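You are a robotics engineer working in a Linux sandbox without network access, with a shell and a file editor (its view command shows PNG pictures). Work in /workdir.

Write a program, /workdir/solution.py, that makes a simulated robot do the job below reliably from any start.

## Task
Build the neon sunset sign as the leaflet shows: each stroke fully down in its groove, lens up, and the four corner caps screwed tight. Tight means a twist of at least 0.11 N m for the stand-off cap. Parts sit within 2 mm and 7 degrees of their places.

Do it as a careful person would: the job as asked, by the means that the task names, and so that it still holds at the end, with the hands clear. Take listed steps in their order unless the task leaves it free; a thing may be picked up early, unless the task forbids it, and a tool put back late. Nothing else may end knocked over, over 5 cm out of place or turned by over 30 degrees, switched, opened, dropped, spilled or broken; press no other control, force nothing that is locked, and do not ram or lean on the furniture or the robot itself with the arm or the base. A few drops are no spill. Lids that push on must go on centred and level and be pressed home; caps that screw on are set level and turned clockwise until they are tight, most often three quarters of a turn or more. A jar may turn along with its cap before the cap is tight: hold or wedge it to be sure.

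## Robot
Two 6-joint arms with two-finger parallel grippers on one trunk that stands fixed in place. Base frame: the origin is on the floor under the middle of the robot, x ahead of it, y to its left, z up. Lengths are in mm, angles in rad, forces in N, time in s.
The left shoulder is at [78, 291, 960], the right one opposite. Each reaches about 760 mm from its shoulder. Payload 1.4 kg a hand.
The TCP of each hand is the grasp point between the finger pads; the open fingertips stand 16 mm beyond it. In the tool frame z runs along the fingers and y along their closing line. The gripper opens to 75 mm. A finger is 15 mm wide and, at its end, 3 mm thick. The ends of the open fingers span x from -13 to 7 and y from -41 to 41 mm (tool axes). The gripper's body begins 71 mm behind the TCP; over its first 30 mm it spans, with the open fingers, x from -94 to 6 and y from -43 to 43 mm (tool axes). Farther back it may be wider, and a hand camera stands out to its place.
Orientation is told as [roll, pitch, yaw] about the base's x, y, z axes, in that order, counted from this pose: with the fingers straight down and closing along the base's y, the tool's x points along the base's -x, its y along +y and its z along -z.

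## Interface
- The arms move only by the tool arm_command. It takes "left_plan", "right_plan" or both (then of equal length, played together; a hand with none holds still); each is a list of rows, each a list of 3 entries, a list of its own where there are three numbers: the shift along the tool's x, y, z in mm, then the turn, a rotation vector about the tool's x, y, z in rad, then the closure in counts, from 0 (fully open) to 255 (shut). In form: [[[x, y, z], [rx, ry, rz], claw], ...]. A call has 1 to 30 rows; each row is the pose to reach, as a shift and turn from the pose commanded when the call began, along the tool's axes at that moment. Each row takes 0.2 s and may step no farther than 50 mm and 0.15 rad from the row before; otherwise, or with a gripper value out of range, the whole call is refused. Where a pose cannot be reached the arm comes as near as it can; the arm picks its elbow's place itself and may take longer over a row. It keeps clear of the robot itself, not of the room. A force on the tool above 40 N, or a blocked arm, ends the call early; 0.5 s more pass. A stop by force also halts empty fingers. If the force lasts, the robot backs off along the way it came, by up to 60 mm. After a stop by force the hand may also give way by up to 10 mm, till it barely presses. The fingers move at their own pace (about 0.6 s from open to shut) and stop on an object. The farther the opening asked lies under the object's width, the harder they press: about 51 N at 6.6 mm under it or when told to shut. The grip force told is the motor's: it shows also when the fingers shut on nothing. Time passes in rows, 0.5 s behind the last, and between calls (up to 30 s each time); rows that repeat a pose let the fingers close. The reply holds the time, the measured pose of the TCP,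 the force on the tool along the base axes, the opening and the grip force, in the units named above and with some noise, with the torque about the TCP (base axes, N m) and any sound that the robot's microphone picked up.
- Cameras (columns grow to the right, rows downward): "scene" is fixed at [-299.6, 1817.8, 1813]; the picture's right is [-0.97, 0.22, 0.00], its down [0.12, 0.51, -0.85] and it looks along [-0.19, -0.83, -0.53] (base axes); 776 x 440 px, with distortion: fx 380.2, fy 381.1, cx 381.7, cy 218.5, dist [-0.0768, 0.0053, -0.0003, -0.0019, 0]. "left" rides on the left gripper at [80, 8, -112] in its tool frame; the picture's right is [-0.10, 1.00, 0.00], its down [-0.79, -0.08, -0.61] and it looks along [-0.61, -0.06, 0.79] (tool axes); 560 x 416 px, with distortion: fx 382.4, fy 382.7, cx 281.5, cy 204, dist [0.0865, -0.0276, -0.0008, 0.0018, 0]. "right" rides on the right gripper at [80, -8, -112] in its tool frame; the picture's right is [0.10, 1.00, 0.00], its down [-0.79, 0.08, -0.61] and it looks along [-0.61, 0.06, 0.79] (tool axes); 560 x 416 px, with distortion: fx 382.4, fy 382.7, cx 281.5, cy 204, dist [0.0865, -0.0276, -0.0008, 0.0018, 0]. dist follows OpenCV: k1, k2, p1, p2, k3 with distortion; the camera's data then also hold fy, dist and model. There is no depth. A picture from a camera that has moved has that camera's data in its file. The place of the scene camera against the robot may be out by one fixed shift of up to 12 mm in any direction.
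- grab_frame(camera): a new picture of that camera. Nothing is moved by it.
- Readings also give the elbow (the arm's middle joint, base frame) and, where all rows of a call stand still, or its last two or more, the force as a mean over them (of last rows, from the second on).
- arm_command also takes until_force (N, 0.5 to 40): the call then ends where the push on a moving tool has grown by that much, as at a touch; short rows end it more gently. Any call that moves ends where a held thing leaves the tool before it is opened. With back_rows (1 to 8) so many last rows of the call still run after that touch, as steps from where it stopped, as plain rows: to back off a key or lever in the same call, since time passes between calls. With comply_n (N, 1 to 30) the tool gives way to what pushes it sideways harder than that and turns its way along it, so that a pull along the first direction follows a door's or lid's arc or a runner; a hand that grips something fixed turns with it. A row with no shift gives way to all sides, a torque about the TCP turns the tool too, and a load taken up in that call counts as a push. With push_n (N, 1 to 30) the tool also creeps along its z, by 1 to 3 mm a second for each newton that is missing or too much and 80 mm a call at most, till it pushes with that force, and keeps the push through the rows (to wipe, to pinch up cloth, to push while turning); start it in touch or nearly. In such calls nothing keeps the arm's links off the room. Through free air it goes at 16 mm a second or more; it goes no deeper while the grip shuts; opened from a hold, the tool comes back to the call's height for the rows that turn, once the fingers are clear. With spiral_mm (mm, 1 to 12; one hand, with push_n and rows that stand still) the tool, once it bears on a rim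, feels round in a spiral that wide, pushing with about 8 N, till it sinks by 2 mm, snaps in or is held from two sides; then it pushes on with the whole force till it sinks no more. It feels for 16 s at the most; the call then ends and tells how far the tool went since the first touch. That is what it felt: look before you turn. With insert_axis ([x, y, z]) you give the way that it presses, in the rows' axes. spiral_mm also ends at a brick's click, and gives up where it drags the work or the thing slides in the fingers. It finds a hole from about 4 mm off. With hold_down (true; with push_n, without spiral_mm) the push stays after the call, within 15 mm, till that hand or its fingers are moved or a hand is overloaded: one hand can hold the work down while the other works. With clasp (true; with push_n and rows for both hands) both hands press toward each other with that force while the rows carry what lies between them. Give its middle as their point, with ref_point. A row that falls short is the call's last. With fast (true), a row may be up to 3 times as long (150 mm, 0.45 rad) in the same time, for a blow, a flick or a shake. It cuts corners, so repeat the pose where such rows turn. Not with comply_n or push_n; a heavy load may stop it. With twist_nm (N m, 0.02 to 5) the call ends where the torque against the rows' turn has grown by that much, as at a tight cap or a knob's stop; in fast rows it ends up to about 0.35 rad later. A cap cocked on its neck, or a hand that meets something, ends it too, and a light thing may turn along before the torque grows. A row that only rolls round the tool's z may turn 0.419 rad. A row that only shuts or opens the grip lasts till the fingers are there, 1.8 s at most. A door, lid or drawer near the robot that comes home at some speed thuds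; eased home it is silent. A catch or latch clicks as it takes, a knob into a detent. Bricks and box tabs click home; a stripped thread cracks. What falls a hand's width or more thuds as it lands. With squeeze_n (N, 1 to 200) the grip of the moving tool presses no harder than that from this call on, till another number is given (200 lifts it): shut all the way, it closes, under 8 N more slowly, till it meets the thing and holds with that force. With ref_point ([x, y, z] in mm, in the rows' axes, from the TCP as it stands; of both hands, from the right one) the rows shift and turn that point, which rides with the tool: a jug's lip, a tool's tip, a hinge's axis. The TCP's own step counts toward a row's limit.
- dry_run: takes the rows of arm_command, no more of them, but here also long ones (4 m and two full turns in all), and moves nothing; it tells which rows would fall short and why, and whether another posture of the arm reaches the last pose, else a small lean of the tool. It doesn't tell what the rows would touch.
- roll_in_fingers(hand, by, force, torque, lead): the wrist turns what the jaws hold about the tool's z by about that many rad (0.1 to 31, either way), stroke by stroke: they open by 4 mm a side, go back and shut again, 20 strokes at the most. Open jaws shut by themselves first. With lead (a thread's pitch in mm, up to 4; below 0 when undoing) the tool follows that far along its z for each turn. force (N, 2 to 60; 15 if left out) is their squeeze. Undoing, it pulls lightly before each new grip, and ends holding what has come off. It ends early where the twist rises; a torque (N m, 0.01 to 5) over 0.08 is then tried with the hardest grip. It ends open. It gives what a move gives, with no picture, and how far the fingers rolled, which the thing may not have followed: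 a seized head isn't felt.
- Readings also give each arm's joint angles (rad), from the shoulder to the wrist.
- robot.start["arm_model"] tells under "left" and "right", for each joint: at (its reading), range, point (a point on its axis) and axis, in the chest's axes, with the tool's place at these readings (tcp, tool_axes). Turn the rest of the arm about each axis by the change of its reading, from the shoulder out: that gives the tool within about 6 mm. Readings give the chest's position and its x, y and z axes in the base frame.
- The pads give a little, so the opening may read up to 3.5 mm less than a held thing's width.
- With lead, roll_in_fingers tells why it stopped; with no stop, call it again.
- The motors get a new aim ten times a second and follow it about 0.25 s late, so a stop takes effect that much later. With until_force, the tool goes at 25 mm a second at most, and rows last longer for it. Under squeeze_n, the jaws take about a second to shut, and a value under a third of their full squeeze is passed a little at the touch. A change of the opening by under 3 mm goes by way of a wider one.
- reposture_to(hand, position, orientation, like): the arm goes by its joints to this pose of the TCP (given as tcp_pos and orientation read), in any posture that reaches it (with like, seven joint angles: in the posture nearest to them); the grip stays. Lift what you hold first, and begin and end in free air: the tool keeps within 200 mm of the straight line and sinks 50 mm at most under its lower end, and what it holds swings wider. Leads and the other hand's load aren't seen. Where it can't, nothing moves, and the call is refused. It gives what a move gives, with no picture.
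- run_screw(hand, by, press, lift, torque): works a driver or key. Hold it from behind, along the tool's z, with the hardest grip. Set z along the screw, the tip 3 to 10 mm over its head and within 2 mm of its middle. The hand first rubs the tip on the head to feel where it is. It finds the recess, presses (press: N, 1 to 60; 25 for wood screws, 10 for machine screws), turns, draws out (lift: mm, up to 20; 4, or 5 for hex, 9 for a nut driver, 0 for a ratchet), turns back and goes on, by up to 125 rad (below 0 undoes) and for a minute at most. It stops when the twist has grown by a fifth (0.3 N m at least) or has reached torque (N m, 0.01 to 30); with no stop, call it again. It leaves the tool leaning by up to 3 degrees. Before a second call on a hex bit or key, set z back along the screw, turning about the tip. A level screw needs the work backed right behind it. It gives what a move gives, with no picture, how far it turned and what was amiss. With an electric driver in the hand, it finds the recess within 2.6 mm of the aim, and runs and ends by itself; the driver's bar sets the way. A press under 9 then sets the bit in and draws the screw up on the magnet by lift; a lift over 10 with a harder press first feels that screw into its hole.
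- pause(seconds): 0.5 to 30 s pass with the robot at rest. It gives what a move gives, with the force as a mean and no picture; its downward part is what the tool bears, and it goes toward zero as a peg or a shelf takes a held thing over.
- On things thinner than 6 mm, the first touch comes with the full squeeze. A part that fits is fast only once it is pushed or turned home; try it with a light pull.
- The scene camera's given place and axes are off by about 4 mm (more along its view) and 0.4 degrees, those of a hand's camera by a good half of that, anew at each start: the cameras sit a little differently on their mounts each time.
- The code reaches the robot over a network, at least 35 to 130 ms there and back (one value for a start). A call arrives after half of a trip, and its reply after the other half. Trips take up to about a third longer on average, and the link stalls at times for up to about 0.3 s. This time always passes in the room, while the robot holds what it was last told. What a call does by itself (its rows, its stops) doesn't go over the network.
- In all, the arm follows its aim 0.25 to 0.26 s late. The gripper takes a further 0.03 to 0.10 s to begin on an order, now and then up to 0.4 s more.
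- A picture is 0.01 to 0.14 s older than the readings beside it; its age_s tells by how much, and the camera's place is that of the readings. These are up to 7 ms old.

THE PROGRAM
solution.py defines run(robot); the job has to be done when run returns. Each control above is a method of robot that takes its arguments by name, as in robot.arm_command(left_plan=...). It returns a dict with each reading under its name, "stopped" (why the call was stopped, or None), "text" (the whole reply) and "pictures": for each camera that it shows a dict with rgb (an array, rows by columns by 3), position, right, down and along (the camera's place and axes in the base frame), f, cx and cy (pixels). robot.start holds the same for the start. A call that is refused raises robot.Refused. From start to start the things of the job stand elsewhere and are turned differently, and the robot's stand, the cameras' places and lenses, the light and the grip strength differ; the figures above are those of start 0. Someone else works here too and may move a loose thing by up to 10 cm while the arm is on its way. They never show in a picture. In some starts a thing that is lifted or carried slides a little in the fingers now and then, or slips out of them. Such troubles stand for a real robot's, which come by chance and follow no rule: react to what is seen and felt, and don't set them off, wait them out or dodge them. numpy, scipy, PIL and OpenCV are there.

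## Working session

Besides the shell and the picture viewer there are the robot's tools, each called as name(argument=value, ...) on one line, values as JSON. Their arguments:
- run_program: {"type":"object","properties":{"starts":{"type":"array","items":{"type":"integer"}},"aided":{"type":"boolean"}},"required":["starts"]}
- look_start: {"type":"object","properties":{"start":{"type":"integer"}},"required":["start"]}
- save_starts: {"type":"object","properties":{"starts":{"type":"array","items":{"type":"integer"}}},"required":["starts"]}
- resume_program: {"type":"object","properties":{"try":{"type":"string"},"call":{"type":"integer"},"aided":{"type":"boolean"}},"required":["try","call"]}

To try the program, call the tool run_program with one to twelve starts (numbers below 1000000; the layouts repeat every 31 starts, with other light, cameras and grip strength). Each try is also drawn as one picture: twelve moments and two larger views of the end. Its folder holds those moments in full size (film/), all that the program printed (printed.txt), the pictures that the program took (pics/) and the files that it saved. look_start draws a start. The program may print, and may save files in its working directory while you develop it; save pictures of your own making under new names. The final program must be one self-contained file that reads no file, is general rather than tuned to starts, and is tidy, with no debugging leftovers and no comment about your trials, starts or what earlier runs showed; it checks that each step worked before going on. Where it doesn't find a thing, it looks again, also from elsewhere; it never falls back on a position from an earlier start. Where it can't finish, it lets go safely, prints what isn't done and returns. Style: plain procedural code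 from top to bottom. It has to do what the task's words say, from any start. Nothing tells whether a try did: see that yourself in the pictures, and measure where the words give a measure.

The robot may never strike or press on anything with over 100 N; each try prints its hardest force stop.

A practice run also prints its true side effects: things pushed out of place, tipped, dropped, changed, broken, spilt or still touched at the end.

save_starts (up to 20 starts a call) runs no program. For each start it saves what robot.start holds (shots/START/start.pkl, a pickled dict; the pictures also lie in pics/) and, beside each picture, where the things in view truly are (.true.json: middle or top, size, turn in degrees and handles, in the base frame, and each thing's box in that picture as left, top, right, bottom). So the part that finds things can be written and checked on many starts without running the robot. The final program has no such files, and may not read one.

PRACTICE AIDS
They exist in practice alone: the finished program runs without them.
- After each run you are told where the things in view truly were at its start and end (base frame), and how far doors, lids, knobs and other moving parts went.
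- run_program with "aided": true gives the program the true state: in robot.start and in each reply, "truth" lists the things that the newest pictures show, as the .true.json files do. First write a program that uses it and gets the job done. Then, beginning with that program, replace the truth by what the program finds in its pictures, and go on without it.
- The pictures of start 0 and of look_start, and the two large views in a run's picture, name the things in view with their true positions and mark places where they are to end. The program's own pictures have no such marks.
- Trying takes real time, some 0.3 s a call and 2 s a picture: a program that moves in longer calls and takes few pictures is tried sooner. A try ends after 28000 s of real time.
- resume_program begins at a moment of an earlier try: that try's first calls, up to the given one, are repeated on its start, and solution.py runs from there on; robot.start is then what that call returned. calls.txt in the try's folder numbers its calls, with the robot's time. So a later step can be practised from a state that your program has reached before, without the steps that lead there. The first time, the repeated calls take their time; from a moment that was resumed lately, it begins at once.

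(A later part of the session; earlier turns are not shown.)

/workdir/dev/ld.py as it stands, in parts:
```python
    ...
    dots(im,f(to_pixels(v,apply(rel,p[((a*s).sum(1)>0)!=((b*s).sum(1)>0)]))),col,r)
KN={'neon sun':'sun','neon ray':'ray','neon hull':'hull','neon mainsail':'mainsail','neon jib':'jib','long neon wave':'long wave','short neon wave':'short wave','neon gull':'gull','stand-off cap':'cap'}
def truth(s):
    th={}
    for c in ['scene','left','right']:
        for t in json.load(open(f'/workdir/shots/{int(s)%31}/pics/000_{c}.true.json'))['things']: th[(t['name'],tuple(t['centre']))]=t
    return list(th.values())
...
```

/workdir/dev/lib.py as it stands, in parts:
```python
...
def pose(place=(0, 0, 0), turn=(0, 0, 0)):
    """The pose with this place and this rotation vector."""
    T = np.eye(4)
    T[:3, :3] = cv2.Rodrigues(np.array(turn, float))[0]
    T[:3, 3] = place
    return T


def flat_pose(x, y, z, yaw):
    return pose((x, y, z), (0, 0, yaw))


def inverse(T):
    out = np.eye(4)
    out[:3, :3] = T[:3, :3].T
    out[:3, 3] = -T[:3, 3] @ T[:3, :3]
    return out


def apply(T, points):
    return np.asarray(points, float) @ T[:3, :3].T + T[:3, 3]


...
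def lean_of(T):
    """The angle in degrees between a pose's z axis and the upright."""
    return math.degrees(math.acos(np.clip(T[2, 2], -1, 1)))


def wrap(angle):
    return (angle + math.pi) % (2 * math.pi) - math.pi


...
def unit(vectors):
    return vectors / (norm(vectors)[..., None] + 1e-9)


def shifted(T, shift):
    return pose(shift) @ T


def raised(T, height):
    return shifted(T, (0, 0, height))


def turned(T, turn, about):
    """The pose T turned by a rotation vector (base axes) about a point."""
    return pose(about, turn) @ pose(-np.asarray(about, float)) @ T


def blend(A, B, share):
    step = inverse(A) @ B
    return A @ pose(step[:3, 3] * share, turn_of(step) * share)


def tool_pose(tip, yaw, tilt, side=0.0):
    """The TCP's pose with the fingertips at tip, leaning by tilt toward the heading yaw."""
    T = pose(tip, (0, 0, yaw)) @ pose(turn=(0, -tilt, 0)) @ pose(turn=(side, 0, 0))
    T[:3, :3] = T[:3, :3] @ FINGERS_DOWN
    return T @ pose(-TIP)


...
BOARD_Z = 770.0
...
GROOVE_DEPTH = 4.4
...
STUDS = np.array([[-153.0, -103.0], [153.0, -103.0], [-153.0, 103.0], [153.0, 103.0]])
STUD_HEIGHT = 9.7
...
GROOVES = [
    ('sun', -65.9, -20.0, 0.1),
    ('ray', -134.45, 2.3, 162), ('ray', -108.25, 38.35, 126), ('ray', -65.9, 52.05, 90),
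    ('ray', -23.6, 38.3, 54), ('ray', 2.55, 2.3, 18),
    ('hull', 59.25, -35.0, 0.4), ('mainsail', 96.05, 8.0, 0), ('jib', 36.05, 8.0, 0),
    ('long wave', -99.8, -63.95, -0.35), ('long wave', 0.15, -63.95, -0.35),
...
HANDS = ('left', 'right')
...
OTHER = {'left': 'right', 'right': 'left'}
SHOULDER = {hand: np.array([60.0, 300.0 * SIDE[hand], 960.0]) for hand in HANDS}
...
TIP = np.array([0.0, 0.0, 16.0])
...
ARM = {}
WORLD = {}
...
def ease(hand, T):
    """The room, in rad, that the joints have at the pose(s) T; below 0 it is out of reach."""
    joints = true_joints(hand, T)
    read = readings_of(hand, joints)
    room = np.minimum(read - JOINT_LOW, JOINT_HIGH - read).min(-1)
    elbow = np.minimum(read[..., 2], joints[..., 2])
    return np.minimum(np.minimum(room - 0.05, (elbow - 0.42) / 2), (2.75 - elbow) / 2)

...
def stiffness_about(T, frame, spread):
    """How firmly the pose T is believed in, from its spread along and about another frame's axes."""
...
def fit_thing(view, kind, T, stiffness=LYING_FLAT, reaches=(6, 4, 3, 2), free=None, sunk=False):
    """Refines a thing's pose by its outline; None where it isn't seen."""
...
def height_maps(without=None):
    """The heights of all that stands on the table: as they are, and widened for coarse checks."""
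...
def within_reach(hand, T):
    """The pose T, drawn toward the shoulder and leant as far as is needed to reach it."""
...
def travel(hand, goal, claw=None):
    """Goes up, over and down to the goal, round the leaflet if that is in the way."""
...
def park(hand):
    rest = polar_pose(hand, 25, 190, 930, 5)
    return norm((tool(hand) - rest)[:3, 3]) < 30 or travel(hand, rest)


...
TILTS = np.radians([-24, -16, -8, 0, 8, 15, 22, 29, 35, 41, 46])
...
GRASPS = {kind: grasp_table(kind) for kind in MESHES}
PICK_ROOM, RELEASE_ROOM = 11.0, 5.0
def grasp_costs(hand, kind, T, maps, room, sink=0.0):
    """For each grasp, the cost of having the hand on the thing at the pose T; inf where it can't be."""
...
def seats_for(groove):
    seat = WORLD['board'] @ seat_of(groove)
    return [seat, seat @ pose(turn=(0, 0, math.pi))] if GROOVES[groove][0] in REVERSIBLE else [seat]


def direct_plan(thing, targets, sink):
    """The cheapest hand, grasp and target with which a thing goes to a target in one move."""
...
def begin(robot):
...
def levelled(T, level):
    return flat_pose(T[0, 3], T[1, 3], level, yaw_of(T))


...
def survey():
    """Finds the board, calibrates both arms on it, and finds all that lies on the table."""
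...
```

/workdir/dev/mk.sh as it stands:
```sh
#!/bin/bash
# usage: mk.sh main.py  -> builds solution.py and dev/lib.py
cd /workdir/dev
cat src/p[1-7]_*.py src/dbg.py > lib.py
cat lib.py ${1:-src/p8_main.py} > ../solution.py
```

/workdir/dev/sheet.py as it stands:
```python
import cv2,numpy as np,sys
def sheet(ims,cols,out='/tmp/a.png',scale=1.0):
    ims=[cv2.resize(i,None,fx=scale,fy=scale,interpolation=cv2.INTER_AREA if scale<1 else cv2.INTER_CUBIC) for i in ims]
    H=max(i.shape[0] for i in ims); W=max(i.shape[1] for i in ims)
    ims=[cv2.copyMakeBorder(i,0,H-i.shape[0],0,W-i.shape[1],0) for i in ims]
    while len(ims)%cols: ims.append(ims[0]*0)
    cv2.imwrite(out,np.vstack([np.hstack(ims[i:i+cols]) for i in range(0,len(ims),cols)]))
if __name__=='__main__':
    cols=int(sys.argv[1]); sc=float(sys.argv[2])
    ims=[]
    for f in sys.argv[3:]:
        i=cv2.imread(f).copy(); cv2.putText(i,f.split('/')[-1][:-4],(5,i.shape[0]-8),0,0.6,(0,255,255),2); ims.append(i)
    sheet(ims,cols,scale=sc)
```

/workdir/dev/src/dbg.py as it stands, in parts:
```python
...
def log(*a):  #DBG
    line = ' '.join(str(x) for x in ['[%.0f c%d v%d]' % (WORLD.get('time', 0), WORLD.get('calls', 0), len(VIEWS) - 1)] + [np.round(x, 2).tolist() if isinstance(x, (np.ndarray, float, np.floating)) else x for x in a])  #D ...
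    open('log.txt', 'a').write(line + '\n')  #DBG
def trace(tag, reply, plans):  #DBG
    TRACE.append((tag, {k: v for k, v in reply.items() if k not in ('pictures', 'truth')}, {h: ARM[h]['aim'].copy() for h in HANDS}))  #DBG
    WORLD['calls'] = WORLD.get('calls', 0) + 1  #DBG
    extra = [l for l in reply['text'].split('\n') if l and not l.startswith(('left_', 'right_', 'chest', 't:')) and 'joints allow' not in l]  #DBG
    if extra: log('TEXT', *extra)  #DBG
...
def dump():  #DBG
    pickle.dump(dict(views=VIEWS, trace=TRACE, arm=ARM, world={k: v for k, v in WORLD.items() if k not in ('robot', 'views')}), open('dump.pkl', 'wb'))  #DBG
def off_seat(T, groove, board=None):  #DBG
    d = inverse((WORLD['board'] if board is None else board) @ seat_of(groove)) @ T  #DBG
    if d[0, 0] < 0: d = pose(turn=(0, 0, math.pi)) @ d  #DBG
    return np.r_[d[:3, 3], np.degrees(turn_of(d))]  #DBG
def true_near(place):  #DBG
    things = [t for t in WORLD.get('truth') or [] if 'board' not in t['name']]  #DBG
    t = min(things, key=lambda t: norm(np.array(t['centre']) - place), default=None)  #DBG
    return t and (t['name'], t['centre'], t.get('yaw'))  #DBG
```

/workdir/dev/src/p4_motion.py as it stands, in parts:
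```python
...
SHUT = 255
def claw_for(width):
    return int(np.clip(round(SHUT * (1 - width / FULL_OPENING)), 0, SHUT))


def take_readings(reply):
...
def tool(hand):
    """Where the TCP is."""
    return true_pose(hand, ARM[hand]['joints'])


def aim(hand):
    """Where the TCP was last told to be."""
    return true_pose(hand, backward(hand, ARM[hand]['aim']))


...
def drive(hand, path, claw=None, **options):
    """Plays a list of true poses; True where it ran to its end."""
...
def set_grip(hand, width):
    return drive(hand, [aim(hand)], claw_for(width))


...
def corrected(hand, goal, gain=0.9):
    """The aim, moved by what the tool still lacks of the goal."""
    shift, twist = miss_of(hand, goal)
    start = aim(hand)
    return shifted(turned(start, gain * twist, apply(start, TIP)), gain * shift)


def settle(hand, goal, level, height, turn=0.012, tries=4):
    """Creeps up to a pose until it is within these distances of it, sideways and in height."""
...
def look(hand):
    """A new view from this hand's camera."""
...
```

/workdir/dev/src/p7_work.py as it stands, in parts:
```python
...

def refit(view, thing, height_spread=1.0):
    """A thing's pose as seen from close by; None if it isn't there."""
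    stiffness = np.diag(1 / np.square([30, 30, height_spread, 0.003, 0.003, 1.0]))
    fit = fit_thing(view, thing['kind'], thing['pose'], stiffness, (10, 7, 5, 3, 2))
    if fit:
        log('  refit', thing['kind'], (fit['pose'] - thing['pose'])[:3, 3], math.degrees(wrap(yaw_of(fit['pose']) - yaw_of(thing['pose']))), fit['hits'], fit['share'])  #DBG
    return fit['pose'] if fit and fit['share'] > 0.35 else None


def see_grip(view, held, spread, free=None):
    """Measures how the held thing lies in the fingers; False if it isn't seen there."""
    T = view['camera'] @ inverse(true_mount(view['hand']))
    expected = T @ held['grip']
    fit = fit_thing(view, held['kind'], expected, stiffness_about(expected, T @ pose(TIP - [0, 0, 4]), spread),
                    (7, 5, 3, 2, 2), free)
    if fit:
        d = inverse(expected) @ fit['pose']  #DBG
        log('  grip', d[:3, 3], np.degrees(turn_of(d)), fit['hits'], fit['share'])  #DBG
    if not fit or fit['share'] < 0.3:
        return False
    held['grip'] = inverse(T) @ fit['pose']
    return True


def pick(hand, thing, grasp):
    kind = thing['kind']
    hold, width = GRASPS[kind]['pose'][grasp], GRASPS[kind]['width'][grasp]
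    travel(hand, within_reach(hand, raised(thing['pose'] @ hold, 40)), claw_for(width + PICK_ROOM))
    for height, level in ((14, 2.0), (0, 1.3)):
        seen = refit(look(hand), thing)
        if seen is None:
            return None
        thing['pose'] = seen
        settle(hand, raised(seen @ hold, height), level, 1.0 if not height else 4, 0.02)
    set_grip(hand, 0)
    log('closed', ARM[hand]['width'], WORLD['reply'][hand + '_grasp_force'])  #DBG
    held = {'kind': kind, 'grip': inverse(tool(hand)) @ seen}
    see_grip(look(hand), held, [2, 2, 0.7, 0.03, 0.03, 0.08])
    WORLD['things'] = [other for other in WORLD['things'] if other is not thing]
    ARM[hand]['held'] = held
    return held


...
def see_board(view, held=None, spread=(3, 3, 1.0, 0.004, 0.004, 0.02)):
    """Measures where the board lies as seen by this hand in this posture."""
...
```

```bash
cd /workdir/dev; python - <<'E'
s=open('src/p7_work.py').read()
s=s.replace("see_grip(look(hand), held, [2, 2, 0.7, 0.03, 0.03, 0.08])","see_grip(look(hand), held, spread_in_grip(hand, 2.0, 0.08))")
s=s.replace('''    fit = fit_thing(view, held['kind'], expected, stiffness_about(expected, T @ pose(TIP - [0, 0, 4]), spread),
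                    (7, 5, 3, 2, 2), free)''','''    fit = fit_thing(view, held['kind'], expected, np.diag(1 / np.square(spread)), (7, 5, 3, 2, 2), free)''')
s=s.replace("spread_in_grip(hand, 2.0, 0.08)","[3, 3, 0.03, 0.001, 0.001, 0.08]")
s=s.replace("def refit(view, thing, height_spread=1.0):","def refit(view, thing, height_spread=0.05):")
open('src/p7_work.py','w').write(s)
s=open('src/dbg.py').read()
s=s.replace("t['centre'], t.get('yaw'))","t['centre'], t.get('yaw'), t.get('tilt'), t.get('foot_top_z'))")
open('src/dbg.py','w').write(s)
E
cat > x_ins.py <<'E'
RNG=np.random.default_rng(1)
LEVEL=[2,2,0.03,0.001,0.001,0.05]
def unload(hand):
    drive(hand,[blend(aim(hand),tool(hand),0.6),tool(hand),tool(hand)])
def insert(hand, held, groove, way, slide):
    def goal(height, off=(0,0)):
        return raised(seats_for(groove)[way]@pose((*off,0)), GROOVE_DEPTH + height) @ inverse(held['grip'])
    def where(): return off_seat(tool(hand) @ held['grip'], groove)
    WORLD['board'] = levelled(WORLD['board'], BOARD_Z)
    travel(hand, within_reach(hand, goal(15)))
    view = look(hand)
    see_grip(view, held, LEVEL)
    see_board(view, held)
    seat=seats_for(groove)[way]
    for n in range(4 if slide else 9):
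        off=RNG.normal(0,0.8,2)
        if slide: a=RNG.uniform(0,6.3); off=3*np.array([math.cos(a),math.sin(a)])
        if n:
            drive(hand,[raised(aim(hand),6),raised(aim(hand),11)])
        start=aim(hand); end=corrected(hand,goal(1.0,off),1.0)
        drive(hand,[blend(start,end,.6),end])
        settle(hand, goal(1.0,off), 0.8, 2.5, 0.012, 1)
        above=where(); start=aim(hand); d=above[2]-GROOVE_DEPTH+3.5
        drive(hand,[raised(start,-d*s) for s in (.35,.65,.85,1,1)])
        first=where()
        if first[2]<3.6: drive(hand,[raised(aim(hand),-s) for s in (2,3.5,3.5)])
        view=look(hand)
        log('PECK',groove,way,'off',off,'above',above.round(1),'first',first.round(1),'end',where().round(1),true_near(seat[:3,3]))
        if slide:
            d=-unit(apply(tool(hand)@held['grip'],[0,0,0])[:2]-seat[:2,3])
            for k in range(9):
                drive(hand,[shifted(aim(hand),(*(d*s),0)) for s in (.5,1.0)])
                log('SLIDE',k,where().round(1))
            view=look(hand); log('SLID',true_near(seat[:3,3]))
    unload(hand)
    set_grip(hand, ARM[hand]['width'] + RELEASE_ROOM)
    ARM[hand]['held'] = None
    drive(hand, [raised(aim(hand), 12), raised(aim(hand), 40)])
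    view = look(hand)
    log('RESULT', groove, true_near(seat[:3,3]))
    WORLD['filled'].add(groove)
def strokes():
    n=0
    for groove, (kind, *_) in enumerate(GROOVES):
        if groove in (3,4,11): continue
        plans = [(direct_plan(t, seats_for(groove), 2), t) for t in WORLD['things'] if t['kind'] == kind]
        plans = [p for p in plans if p[0]]
        if not plans: log('NO PLAN', groove); continue
        plan, thing = min(plans, key=lambda p: p[0]['cost'])
        hand = plan['hand']
        log('PLAN', groove, kind, hand, plan['cost'], thing['pose'][:2, 3], 'tilt', 180 - lean_of(GRASPS[kind]['pose'][plan['grasp']]), GRASPS[kind]['width'][plan['grasp']])
        park(OTHER[hand])
        held = pick(hand, thing, plan['grasp'])
        if held: insert(hand, held, groove, plan['target'], n%3==2); n+=1
        if WORLD['time']>520: break
def cap_place(stud): return apply(WORLD['board'],[*STUDS[stud],0])
def caps():
    for stud in sorted(range(4),key=lambda s:cap_place(s)[0]):
        place=cap_place(stud); best=None
        for thing in [t for t in WORLD['things'] if t['kind']=='cap']:
            maps=height_maps(without=thing)
            for hand in HANDS:
                pk=grasp_costs(hand,'cap',thing['pose'],maps,PICK_ROOM)+GRASPS['cap']['cost']
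                heading=math.atan2(*(place-SHOULDER[hand])[1::-1])
                for g in np.nonzero(np.isfinite(pk))[0]:
                    tilt=TILTS[g%len(TILTS)]
                    if tilt<0: continue
                    e=min(ease(hand,tool_pose(place+[0,0,8],heading+a,tilt)) for a in (-.5,0,.5))
                    c=pk[g]+abs(tilt)*10
                    if e>0 and (best is None or c<best[0]): best=(c,thing,hand,g,tilt,heading)
        if not best: log('NO CAP PLAN',stud,place); continue
        _,thing,hand,g,tilt,heading=best
        log('CAP',stud,place,hand,math.degrees(tilt),thing['pose'][:2,3])
        park(OTHER[hand]); held=pick(hand,thing,g)
        if not held: continue
        def goal(h,yaw,off=(0,0)):
            hold=inverse(held['grip']); own=math.atan2(-hold[1,0],-hold[0,0])
            return flat_pose(*(cap_place(stud)+[*off,h]),heading+yaw-own)@hold
        def where():
            T=tool(hand)@held['grip']; return np.r_[T[:3,3]-cap_place(stud),np.degrees(T[:2,2]),np.degrees(wrap(math.atan2(-tool(hand)[1,0],-tool(hand)[0,0])-heading))].round(1)
        WORLD['board'] = levelled(WORLD['board'], BOARD_Z)
        travel(hand,within_reach(hand,goal(28,.5)))
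        view=look(hand); see_grip(view,held,LEVEL); see_board(view,held)
        for n in range(6):
            off=RNG.normal(0,0.7,2)*(n>0)
            if n: drive(hand,[raised(aim(hand),5),raised(aim(hand),9)])
            settle(hand,goal(11.5,.5,off),0.7,2,0.012,3)
            above=where(); start=aim(hand); d=above[2]-STUD_HEIGHT+4
            drive(hand,[raised(start,-d*s) for s in (.35,.65,.85,1,1)])
            first=where()
            if first[2]<8.7:
                for k in range(2): drive(hand,[raised(aim(hand),-s) for s in (2,4,4)]); log('  down',where())
            view=look(hand); log('CPECK',above,first,where(),true_near(place))
            if where()[2]<7.5: break
        if tilt==0:
            unload(hand)
            for k in range(3):
                r=WORLD['robot'].roll_in_fingers(hand=hand,by=[3.0,8.0,6.0][k],torque=0.15,lead=1.5); take_readings(r); ARM[hand].update(aim=ARM[hand]['read'],adrift=True); trace('roll',r,None)
                view=look(hand); log('ROLL',r['stopped'],where(),ARM[hand]['width'],true_near(place))
            ARM[hand]['claw']=claw_for(34)
        else:
            stops=0
            for k in range(12):
                axis=apply(tool(hand)@held['grip'],[0,0,0]) if k==0 else axis
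                start=aim(hand)
                ok=drive(hand,[raised(turned(start,(0,0,-a),axis),-1.0*(k>0)) for a in np.linspace(.1,1.0,10)],SHUT,twist_nm=0.2,squeeze_n=20)
                r=WORLD['reply']; view=look(hand); log('TURN',k,ok,where(),r[hand+'_force'],r[hand+'_wrist_torque'],ARM[hand]['width'],r[hand+'_grasp_force'],true_near(place))
                h=where()[2]
                if ok: unload(hand)
                set_grip(hand,32)
                stops+=not ok
                if stops>=3: break
                start=aim(hand); back=.5-math.radians(where()[5])
                drive(hand,[turned(start,(0,0,back*s),axis) for s in np.linspace(.125,1,8)])
                settle(hand,shifted(goal(h,.5),(axis-cap_place(stud))*[1,1,0]),0.8,1.5,0.015,2)
                drive(hand,[aim(hand)],SHUT,squeeze_n=20)
        set_grip(hand,34); ARM[hand]['held']=None
        drive(hand,[raised(aim(hand),15),raised(aim(hand),40)],squeeze_n=200); view=look(hand); log('CAPPED',true_near(place))
        WORLD['capped'].add(stud)
def work(robot):
    begin(robot)
    survey()
    caps() if WORLD['board'][1,3]>0 else strokes()
def run(robot):
    t0=time.time()
    try: work(robot)
    finally: print('real', time.time()-t0); dump()
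E
./mk.sh x_ins.py; python - <<'E'
from ld import *
for s in range(31):
    T=truth(s); b=[t for t in T if 'board' in t['name']][0]
    print(s,b['centre'][:2],[t['centre'][:2] for t in T if 'cap' in t['name']],end=' | ')
E
```

```text
0 [498.0, -26.0] [] | 1 [481.0, 70.0] [] | 2 [480.0, -7.0] [] | 3 [480.0, -60.0] [[286.0, -106.0]] | 4 [418.0, -94.0] [] | 5 [396.0, -61.0] [] | 6 [524.0, -106.0] [] | 7 [480.0, -60.0] [[298.0, 24.0], [308.0, -166.0]] | 8 [530.0, -160.0] [] | 9 [473.0, 42.0] [[396.0, 264.0], [295.0, 57.0], [303.0, 153.0], [505.0, -378.0]] | 10 [492.0, -21.0] [] | 11 [601.0, 8.0] [] | 12 [590.0, -66.0] [] | 13 [404.0, -128.0] [[394.0, 316.0]] | 14 [369.0, 93.0] [[380.0, -197.0]] | 15 [530.0, -10.0] [] | 16 [530.0, -110.0] [[397.0, 157.0]] | 17 [524.0, -52.0] [] | 18 [424.0, -62.0] [[239.0, -227.0]] | 19 [535.0, -59.0] [] | 20 [530.0, -60.0] [] | 21 [498.0, 59.0] [[448.0, 375.0]] | 22 [464.0, 0.0] [[296.0, 241.0]] | 23 [428.0, -93.0] [[468.0, -327.0]] | 24 [480.0, -110.0] [] | 25 [430.0, 40.0] [] | 26 [529.0, 55.0] [] | 27 [527.0, -1.0] [[476.0, 317.0], [323.0, -262.0]] | 28 [530.0, 40.0] [] | 29 [480.0, -110.0] [] | 30 [461.0, 39.0] [[320.0, 306.0]] | 
```

run_program(starts=[9,25,24,0], aided=true)

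```text
start 9: the program ran to its end; ended at 758 s after 249 calls; force stops 0; side effects: none; picture: runs/014_start9/film.png
truly, at the start (base frame, mm): grooved backboard middle [473.0, 42.0, 760.0], turned -83.0 degrees; neon sun middle [425.0, 482.0, 748.0], turned 171.0 degrees; neon ray middle [449.0, 316.0, 748.0], turned 142.0 degrees; neon ray middle [561.0, 253.0, 748.0], turned -6.0 degrees; neon ray middle [415.0, -242.0, 748.0], turned 138.0 degrees; neon hull middle [499.0, -289.0, 748.0], turned 54.0 degrees; neon mainsail middle [513.0, 341.0, 748.0], turned 4.0 degrees; neon jib middle [361.0, -307.0, 748.0], turned -82.0 degrees; long neon wave middle [302.0, 311.0, 748.0], turned -127.0 degrees; long neon wave middle [633.0, -262.0, 748.0], turned -162.0 degrees; long neon wave middle [621.0, 395.0, 748.0], turned 99.0 degrees; neon gull middle [293.0, 381.0, 748.0], turned 0.0 degrees; stand-off cap middle [396.0, 264.0, 747.0], turned -118.0 degrees; stand-off cap middle [295.0, 57.0, 747.0], turned 72.0 degrees; stand-off cap middle [303.0, 153.0, 747.0], turned -104.0 degrees; stand-off cap middle [505.0, -378.0, 747.0], turned 129.0 degrees
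truly, at the end (base frame, mm): grooved backboard middle [485.0, 43.0, 760.0], turned -81.0 degrees; neon sun middle [425.0, 482.0, 748.0], turned 171.0 degrees; neon ray middle [561.0, 253.0, 748.0], turned -6.0 degrees; neon mainsail middle [513.0, 341.0, 748.0], turned 4.0 degrees; neon jib middle [361.0, -307.0, 748.0], turned -82.0 degrees; long neon wave middle [302.0, 311.0, 748.0], turned -127.0 degrees; long neon wave middle [621.0, 395.0, 748.0], turned 99.0 degrees; short neon wave middle [233.0, 281.0, 748.0], turned 66.0 degrees; neon gull middle [293.0, 381.0, 748.0], turned 0.0 degrees; stand-off cap middle [564.0, 210.0, 781.0], turned 67.0 degrees; stand-off cap middle [360.0, 179.0, 782.0], turned -35.0 degrees; stand-off cap middle [285.0, 245.0, 747.0], turned -119.0 degrees; folded teal t-shirt middle [422.0, 697.0, 771.0], turned -89.0 degrees; folded teal t-shirt middle [414.0, 689.0, 750.0], turned -91.0 degrees
real 837.2899007797241

start 25: the program ran to its end; ended at 830 s after 409 calls; force stops 0; side effects: none; picture: runs/014_start25/film.png
truly, at the start (base frame, mm): grooved backboard middle [430.0, 40.0, 760.0], turned -90.0 degrees; neon sun middle [558.0, 364.0, 748.0], turned -172.0 degrees; neon ray middle [433.0, 393.0, 748.0], turned -78.0 degrees; neon ray middle [593.0, 17.0, 748.0], turned 30.0 degrees; neon ray middle [527.0, -361.0, 748.0], turned -91.0 degrees; neon ray middle [469.0, -196.0, 748.0], turned 100.0 degrees; neon ray middle [622.0, -237.0, 748.0], turned 39.0 degrees; neon hull middle [477.0, -293.0, 748.0], turned 71.0 degrees; neon mainsail middle [734.0, 366.0, 748.0], turned -136.0 degrees; neon jib middle [390.0, -236.0, 748.0], turned -88.0 degrees; long neon wave middle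 [345.0, 437.0, 748.0], turned 110.0 degrees; long neon wave middle [271.0, -351.0, 748.0], turned 137.0 degrees; long neon wave middle [254.0, 473.0, 748.0], turned 49.0 degrees; short neon wave middle [273.0, -18.0, 748.0], turned 92.0 degrees; short neon wave middle [458.0, 301.0, 748.0], turned 123.0 degrees; neon gull middle [351.0, -329.0, 748.0], turned -112.0 degrees
truly, at the end (base frame, mm): grooved backboard middle [433.0, 39.0, 760.0], turned -90.0 degrees; neon sun middle [558.0, 364.0, 748.0], turned -172.0 degrees; neon ray middle [593.0, 17.0, 748.0], turned 30.0 degrees; neon ray middle [527.0, -361.0, 748.0], turned -91.0 degrees; neon ray middle [469.0, -196.0, 748.0], turned 100.0 degrees; neon ray middle [622.0, -237.0, 748.0], turned 39.0 degrees; neon hull middle [477.0, -293.0, 748.0], turned 71.0 degrees; neon mainsail middle [734.0, 366.0, 748.0], turned -136.0 degrees; neon jib middle [390.0, -236.0, 748.0], turned -88.0 degrees; long neon wave middle [345.0, 437.0, 748.0], turned 110.0 degrees; long neon wave middle [271.0, -351.0, 748.0], turned 137.0 degrees; long neon wave middle [254.0, 473.0, 748.0], turned 49.0 degrees; short neon wave middle [458.0, 301.0, 748.0], turned 123.0 degrees; neon gull middle [351.0, -329.0, 748.0], turned -112.0 degrees; neon gull middle [258.0, 62.0, 748.0], turned -138.0 degrees; stand-off cap middle [330.0, -114.0, 782.0], turned -98.0 degrees
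real 1013.7552471160889

start 24: the program ran to its end; ended at 546 s after 511 calls; force stops 0; side effects: none; picture: runs/014_start24/film.png
truly, at the start (base frame, mm): grooved backboard middle [480.0, -110.0, 760.0], turned -90.0 degrees; neon sun middle [622.0, 368.0, 748.0], turned 16.0 degrees; neon ray middle [436.0, 98.0, 748.0], turned 94.0 degrees; neon ray middle [389.0, 193.0, 748.0], turned -62.0 degrees; neon ray middle [420.0, -398.0, 748.0], turned -127.0 degrees; neon ray middle [678.0, -230.0, 748.0], turned -71.0 degrees; neon ray middle [520.0, -320.0, 748.0], turned 60.0 degrees; neon hull middle [734.0, -465.0, 748.0], turned 175.0 degrees; neon mainsail middle [628.0, 130.0, 748.0], turned 121.0 degrees; neon jib middle [422.0, -471.0, 748.0], turned -152.0 degrees; long neon wave middle [549.0, 254.0, 748.0], turned -85.0 degrees; long neon wave middle [668.0, -377.0, 748.0], turned -106.0 degrees; long neon wave middle [482.0, 169.0, 748.0], turned -20.0 degrees; short neon wave middle [324.0, -466.0, 748.0], turned 75.0 degrees; short neon wave middle [298.0, 219.0, 748.0], turned -118.0 degrees; neon gull middle [299.0, -69.0, 748.0], turned 41.0 degrees
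truly, at the end (base frame, mm): grooved backboard middle [480.0, -110.0, 760.0], turned -90.0 degrees; neon sun middle [481.0, -47.0, 779.0], turned -89.0 degrees; neon ray middle [482.0, 24.0, 774.0], turned -108.0 degrees; neon ray middle [678.0, -230.0, 748.0], turned -71.0 degrees; neon ray middle [520.0, 0.0, 776.0], turned 35.0 degrees; neon hull middle [455.0, -202.0, 774.0], turned -90.0 degrees; neon jib middle [519.0, -171.0, 779.0], turned -91.0 degrees; long neon wave middle [668.0, -377.0, 748.0], turned -106.0 degrees; long neon wave middle [417.0, -12.0, 778.0], turned -88.0 degrees; short neon wave middle [324.0, -466.0, 748.0], turned 75.0 degrees; neon gull middle [299.0, -69.0, 748.0], turned 41.0 degrees; stand-off cap middle [434.0, -313.0, 747.0], turned 119.0 degrees; stand-off cap middle [300.0, -303.0, 747.0], turned 88.0 degrees; leaflet middle [810.0, -144.0, 873.0], turned -89.0 degrees
real 896.1111915111542

start 0: the program ran to its end; ended at 542 s after 507 calls; force stops 0; side effects: none; picture: runs/014_start0/film.png
truly, at the start (base frame, mm): grooved backboard middle [498.0, -26.0, 760.0], turned -95.0 degrees; neon sun middle [485.0, 318.0, 748.0], turned 123.0 degrees; neon ray middle [432.0, 231.0, 748.0], turned -164.0 degrees; neon ray middle [346.0, 328.0, 748.0], turned -123.0 degrees; neon ray middle [341.0, -314.0, 748.0], turned 141.0 degrees; neon ray middle [396.0, -432.0, 748.0], turned 116.0 degrees; neon ray middle [322.0, -129.0, 748.0], turned -109.0 degrees; neon hull middle [475.0, -391.0, 748.0], turned -165.0 degrees; neon mainsail middle [698.0, 337.0, 748.0], turned 20.0 degrees; neon jib middle [431.0, -315.0, 748.0], turned -90.0 degrees; long neon wave middle [331.0, 227.0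, 748.0], turned 41.0 degrees; long neon wave middle [654.0, -364.0, 748.0], turned 99.0 degrees; long neon wave middle [428.0, 419.0, 748.0], turned 50.0 degrees; short neon wave middle [620.0, 262.0, 748.0], turned 97.0 degrees; neon gull middle [574.0, -411.0, 748.0], turned 160.0 degrees; neon gull middle [317.0, 46.0, 748.0], turned 12.0 degrees
truly, at the end (base frame, mm): grooved backboard middle [497.0, -26.0, 760.0], turned -95.0 degrees; neon sun middle [502.0, 40.0, 779.0], turned -100.0 degrees; neon ray middle [346.0, 328.0, 748.0], turned -123.0 degrees; neon ray middle [341.0, -314.0, 748.0], turned 141.0 degrees; neon ray middle [500.0, -29.0, 776.0], turned 104.0 degrees; neon ray middle [546.0, 78.0, 778.0], turned 31.0 degrees; neon hull middle [465.0, -116.0, 774.0], turned -95.0 degrees; neon mainsail middle [530.0, -150.0, 774.0], turned -95.0 degrees; neon jib middle [530.0, -87.0, 774.0], turned -95.0 degrees; long neon wave middle [331.0, 227.0, 748.0], turned 41.0 degrees; long neon wave middle [654.0, -364.0, 748.0], turned 99.0 degrees; long neon wave middle [428.0, 419.0, 748.0], turned 50.0 degrees; short neon wave middle [506.0, -301.0, 748.0], turned 131.0 degrees; short neon wave middle [620.0, 262.0, 748.0], turned 97.0 degrees; neon gull middle [574.0, -411.0, 748.0], turned 160.0 degrees; neon gull middle [317.0, 46.0, 748.0], turned 12.0 degrees
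real 871.0458524227142
```

```bash
cd /workdir/runs; grep -v -e settle -e 'board [lr]' -e errors -e things -e refit 014_start9/log.txt | sed -e 's/, / /g' -e "s/'stand-off cap' //" -e 's/\.0\b//g' | cut -c1-210 | awk '{ $2=""; print }' | head -75
```

```text
[93  v29] CAP 0 [356.39 173.1 770] left 0 [295.93 47.87]
[108  v31] closed 22 53.4
[108  v32] grip [-0.2 0.15 0] [-0 -0 -0.01] 13 0.41
[110  v33] grip [-0.23 -0.08 -0] [0 0 0] 19 0.58
[110  v33] board [-0.05 -0.66 0.33] [-0.04 -0.03 0.02] 187 0.94
[116  v33] down [-0.1 -0.2 4.4 0.3 -0.1 28.5]
[117  v33] down [0.1 0.1 4.3 0.3 -0.1 28.5]
[117  v34] CPECK [-0.5 -0.1 10.1 0.3 -0.1 28.5] [-0.2 -0 7.4 0.3 -0.1 28.5] [0.1 0.1 4.3 0.3 -0.1 28.5] ([354 183 782] 122 0 [775 789])
[182  v34] TEXT fingers rolled: 2.129 strokes: 4
[182  v35] ROLL None [4.7 1.8 -1.1 -0.3 -0.6 -119.5] 74.9 ([355 182 782] 1 0 [775 789])
[253  v35] TEXT fingers rolled: 0.628 strokes: 3
[253  v36] ROLL None [6.2 1.8 1 -0.8 -0.9 -105.4] 74.9 ([358 183 782] -35 0 [775 789])
[322  v36] TEXT fingers rolled: 0.052 strokes: 3
[322  v37] ROLL None [7.9 2 -0.3 -1.3 -1.7 -108.8] 74.9 ([359 182 782] -37 0 [775 789])
[325  v38] CAPPED ([359 182 782] -37 0 [775 789])
[325  v38] CAP 1 [385.45 -132.18 770.56] right 0 [498.04 -389.16]
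[342  v40] closed 21.6 54.2
[342  v41] grip [-0.54 0.22 -0] [-0 0 0.01] 23 0.72
[345  v42] grip [0.08 -0.02 0] [0 -0 -0] 18 0.56
[345  v42] board [1.7 0.41 0.37] [0 -0.07 -0.48] 132 0.94
[352  v42] down [-0.9 0.3 7.7 0.4 0.2 28.6]
[353  v42] down [-0.3 -0.3 3.5 0.4 0.3 28.7]
[353  v43] CPECK [-1.2 -1.8 8.5 0.7 0.3 28.5] [-1.2 0.1 8 0.6 0.2 28.7] [-0.3 -0.3 3.5 0.4 0.3 28.7] ([390 -122 782] 108 0 [775 789])
[427  v43] TEXT fingers rolled: 2.147 strokes: 5
[427  v44] ROLL None [4.4 -2.4 0.4 0.9 -1.1 -120.3] 74.6 ([393 -123 782] -16 0 [775 789])
[502  v44] TEXT fingers rolled: 0.052 strokes: 3
[502  v45] ROLL None [-1 -5.1 -0.5 2.8 -2.1 -120.8] 74.7 ([400 -124 782] -17 0 [775 789])
[579  v45] TEXT fingers rolled: 0.052 strokes: 3
[579  v46] ROLL None [6.4 -8.7 -0.3 2.8 -2.5 -122.3] 74.9 ([409 -124 782] -16 0 [775 789])
[581  v47] CAPPED ([406 -124 782] -19 0 [775 789])
[581  v47] CAP 2 [565.82 190.95 770.6] left 8 [398.3 253.88]
[595  v49] closed 21.5 53.7
[595  v50] grip [-0.14 -0.81 0] [0 -0 -0.02] 14 0.45
[597  v51] grip [-0.16 -0.25 -0] [0 0 0] 20 0.59
[597  v51] board [2.71 3.63 0.64] [-0.09 -0.1 2.47] 73 0.96
[604  v51] down [-0.4 1.2 3.5 0.3 -0.1 28.7]
[605  v51] down [-0.5 1.3 3.2 0.3 -0.1 28.7]
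[605  v52] CPECK [-0.6 0.6 8 0.6 -0.2 28.6] [0.1 1.1 7.2 0.3 0 28.7] [-0.5 1.3 3.2 0.3 -0.1 28.7] ([564 209 782] -91 0 [775 789])
[608  v53] TURN 0 True [5.5 -0.2 8.4 -1.4 0.3 -28] [2.6 -0.1 0.9] [0 0.03 0.06] 22 22.7 ([564 209 782] -145 0 [775 789])
[619  v54] TURN 1 True [0.1 0.5 10.5 0.3 0.4 -27.9] [-5.9 2.4 1] [-0.05 -0.1 0.06] 21.4 16.1 ([564 209 782] 157 0 [775 789])
[630  v55] TURN 2 True [-2.6 2.6 7.3 1.1 0.2 -27.4] [-3.5 -0.7 -0.3] [0.06 0 0.1] 21.3 15.4 ([564 210 782] 97 0 [775 789])
[642  v56] TURN 3 True [-2.4 3.1 4.7 0.9 -0 -27.7] [-6.1 1.3 -0.2] [0.11 -0.12 0] 21.8 16 ([564 210 781] 38 0 [774 788])
[655  v57] TURN 4 True [-5.4 2.2 -1.1 1.6 -0.4 -28.1] [-4.8 0.1 -0.4] [0.06 -0.07 0.04] 21.8 16.4 ([563 210 781] -21 0 [774 788])
[666  v58] TURN 5 True [2.9 0 2.1 -0.4 0.4 -27.9] [-8.5 -0.2 1.3] [0.06 -0.15 0.07] 22.2 16 ([564 210 781] -77 0 [774 788])
[677  v59] TURN 6 True [-0.1 0.6 1.8 0.1 -0.2 -28] [-10.1 2.3 -0.4] [-0.06 -0.06 0.06] 22.4 16 ([564 210 781] -133 0 [774 788])
[689  v60] TURN 7 True [-1.4 1.1 4.4 1 0.3 -27.8] [3.2 0 -0.4] [0.01 0.05 0.11] 22.2 16.3 ([564 210 781] 172 0 [774 788])
[702  v61] TURN 8 True [1.5 0.7 9.4 -0.4 0.3 -28.2] [-6.2 0.2 0.2] [0.06 -0.08 0.05] 21.9 16.2 ([564 210 781] 117 0 [774 788])
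[714  v62] TURN 9 True [4.9 2.4 12.6 -0.7 0.2 -28.2] [-2.3 0.9 1.4] [-0.06 -0.07 0.05] 0 13.1 ([564 210 781] 116 0 [774 788])
[726  v63] TURN 10 True [0.4 2.5 14.9 -0.4 0.2 -28.1] [-6.5 1.1 0.3] [0.06 -0.03 0.02] 0 10.9 ([564 210 781] 116 0 [774 788])
[737  v64] TURN 11 True [5.5 0.5 16.4 -1.5 0.3 -28] [4.5 -1 1.4] [-0.01 -0.02 0.05] 21.2 16.7 ([564 210 781] 67 0 [774 788])
[738  v64] TEXT stopped in row 3 (left hand): the held thing left the tool; the commanded pose is now the measured one
[738  v64] STOPPED stopped in row 3 (left hand): the held thing left the tool; the commanded pose is now the measured one
[748  v65] CAPPED ([564 210 781] 67 0 [774 788])
[748  v65] CAP 3 [608.22 -108.66 771.18] right 29 [303.19 145.19]
```

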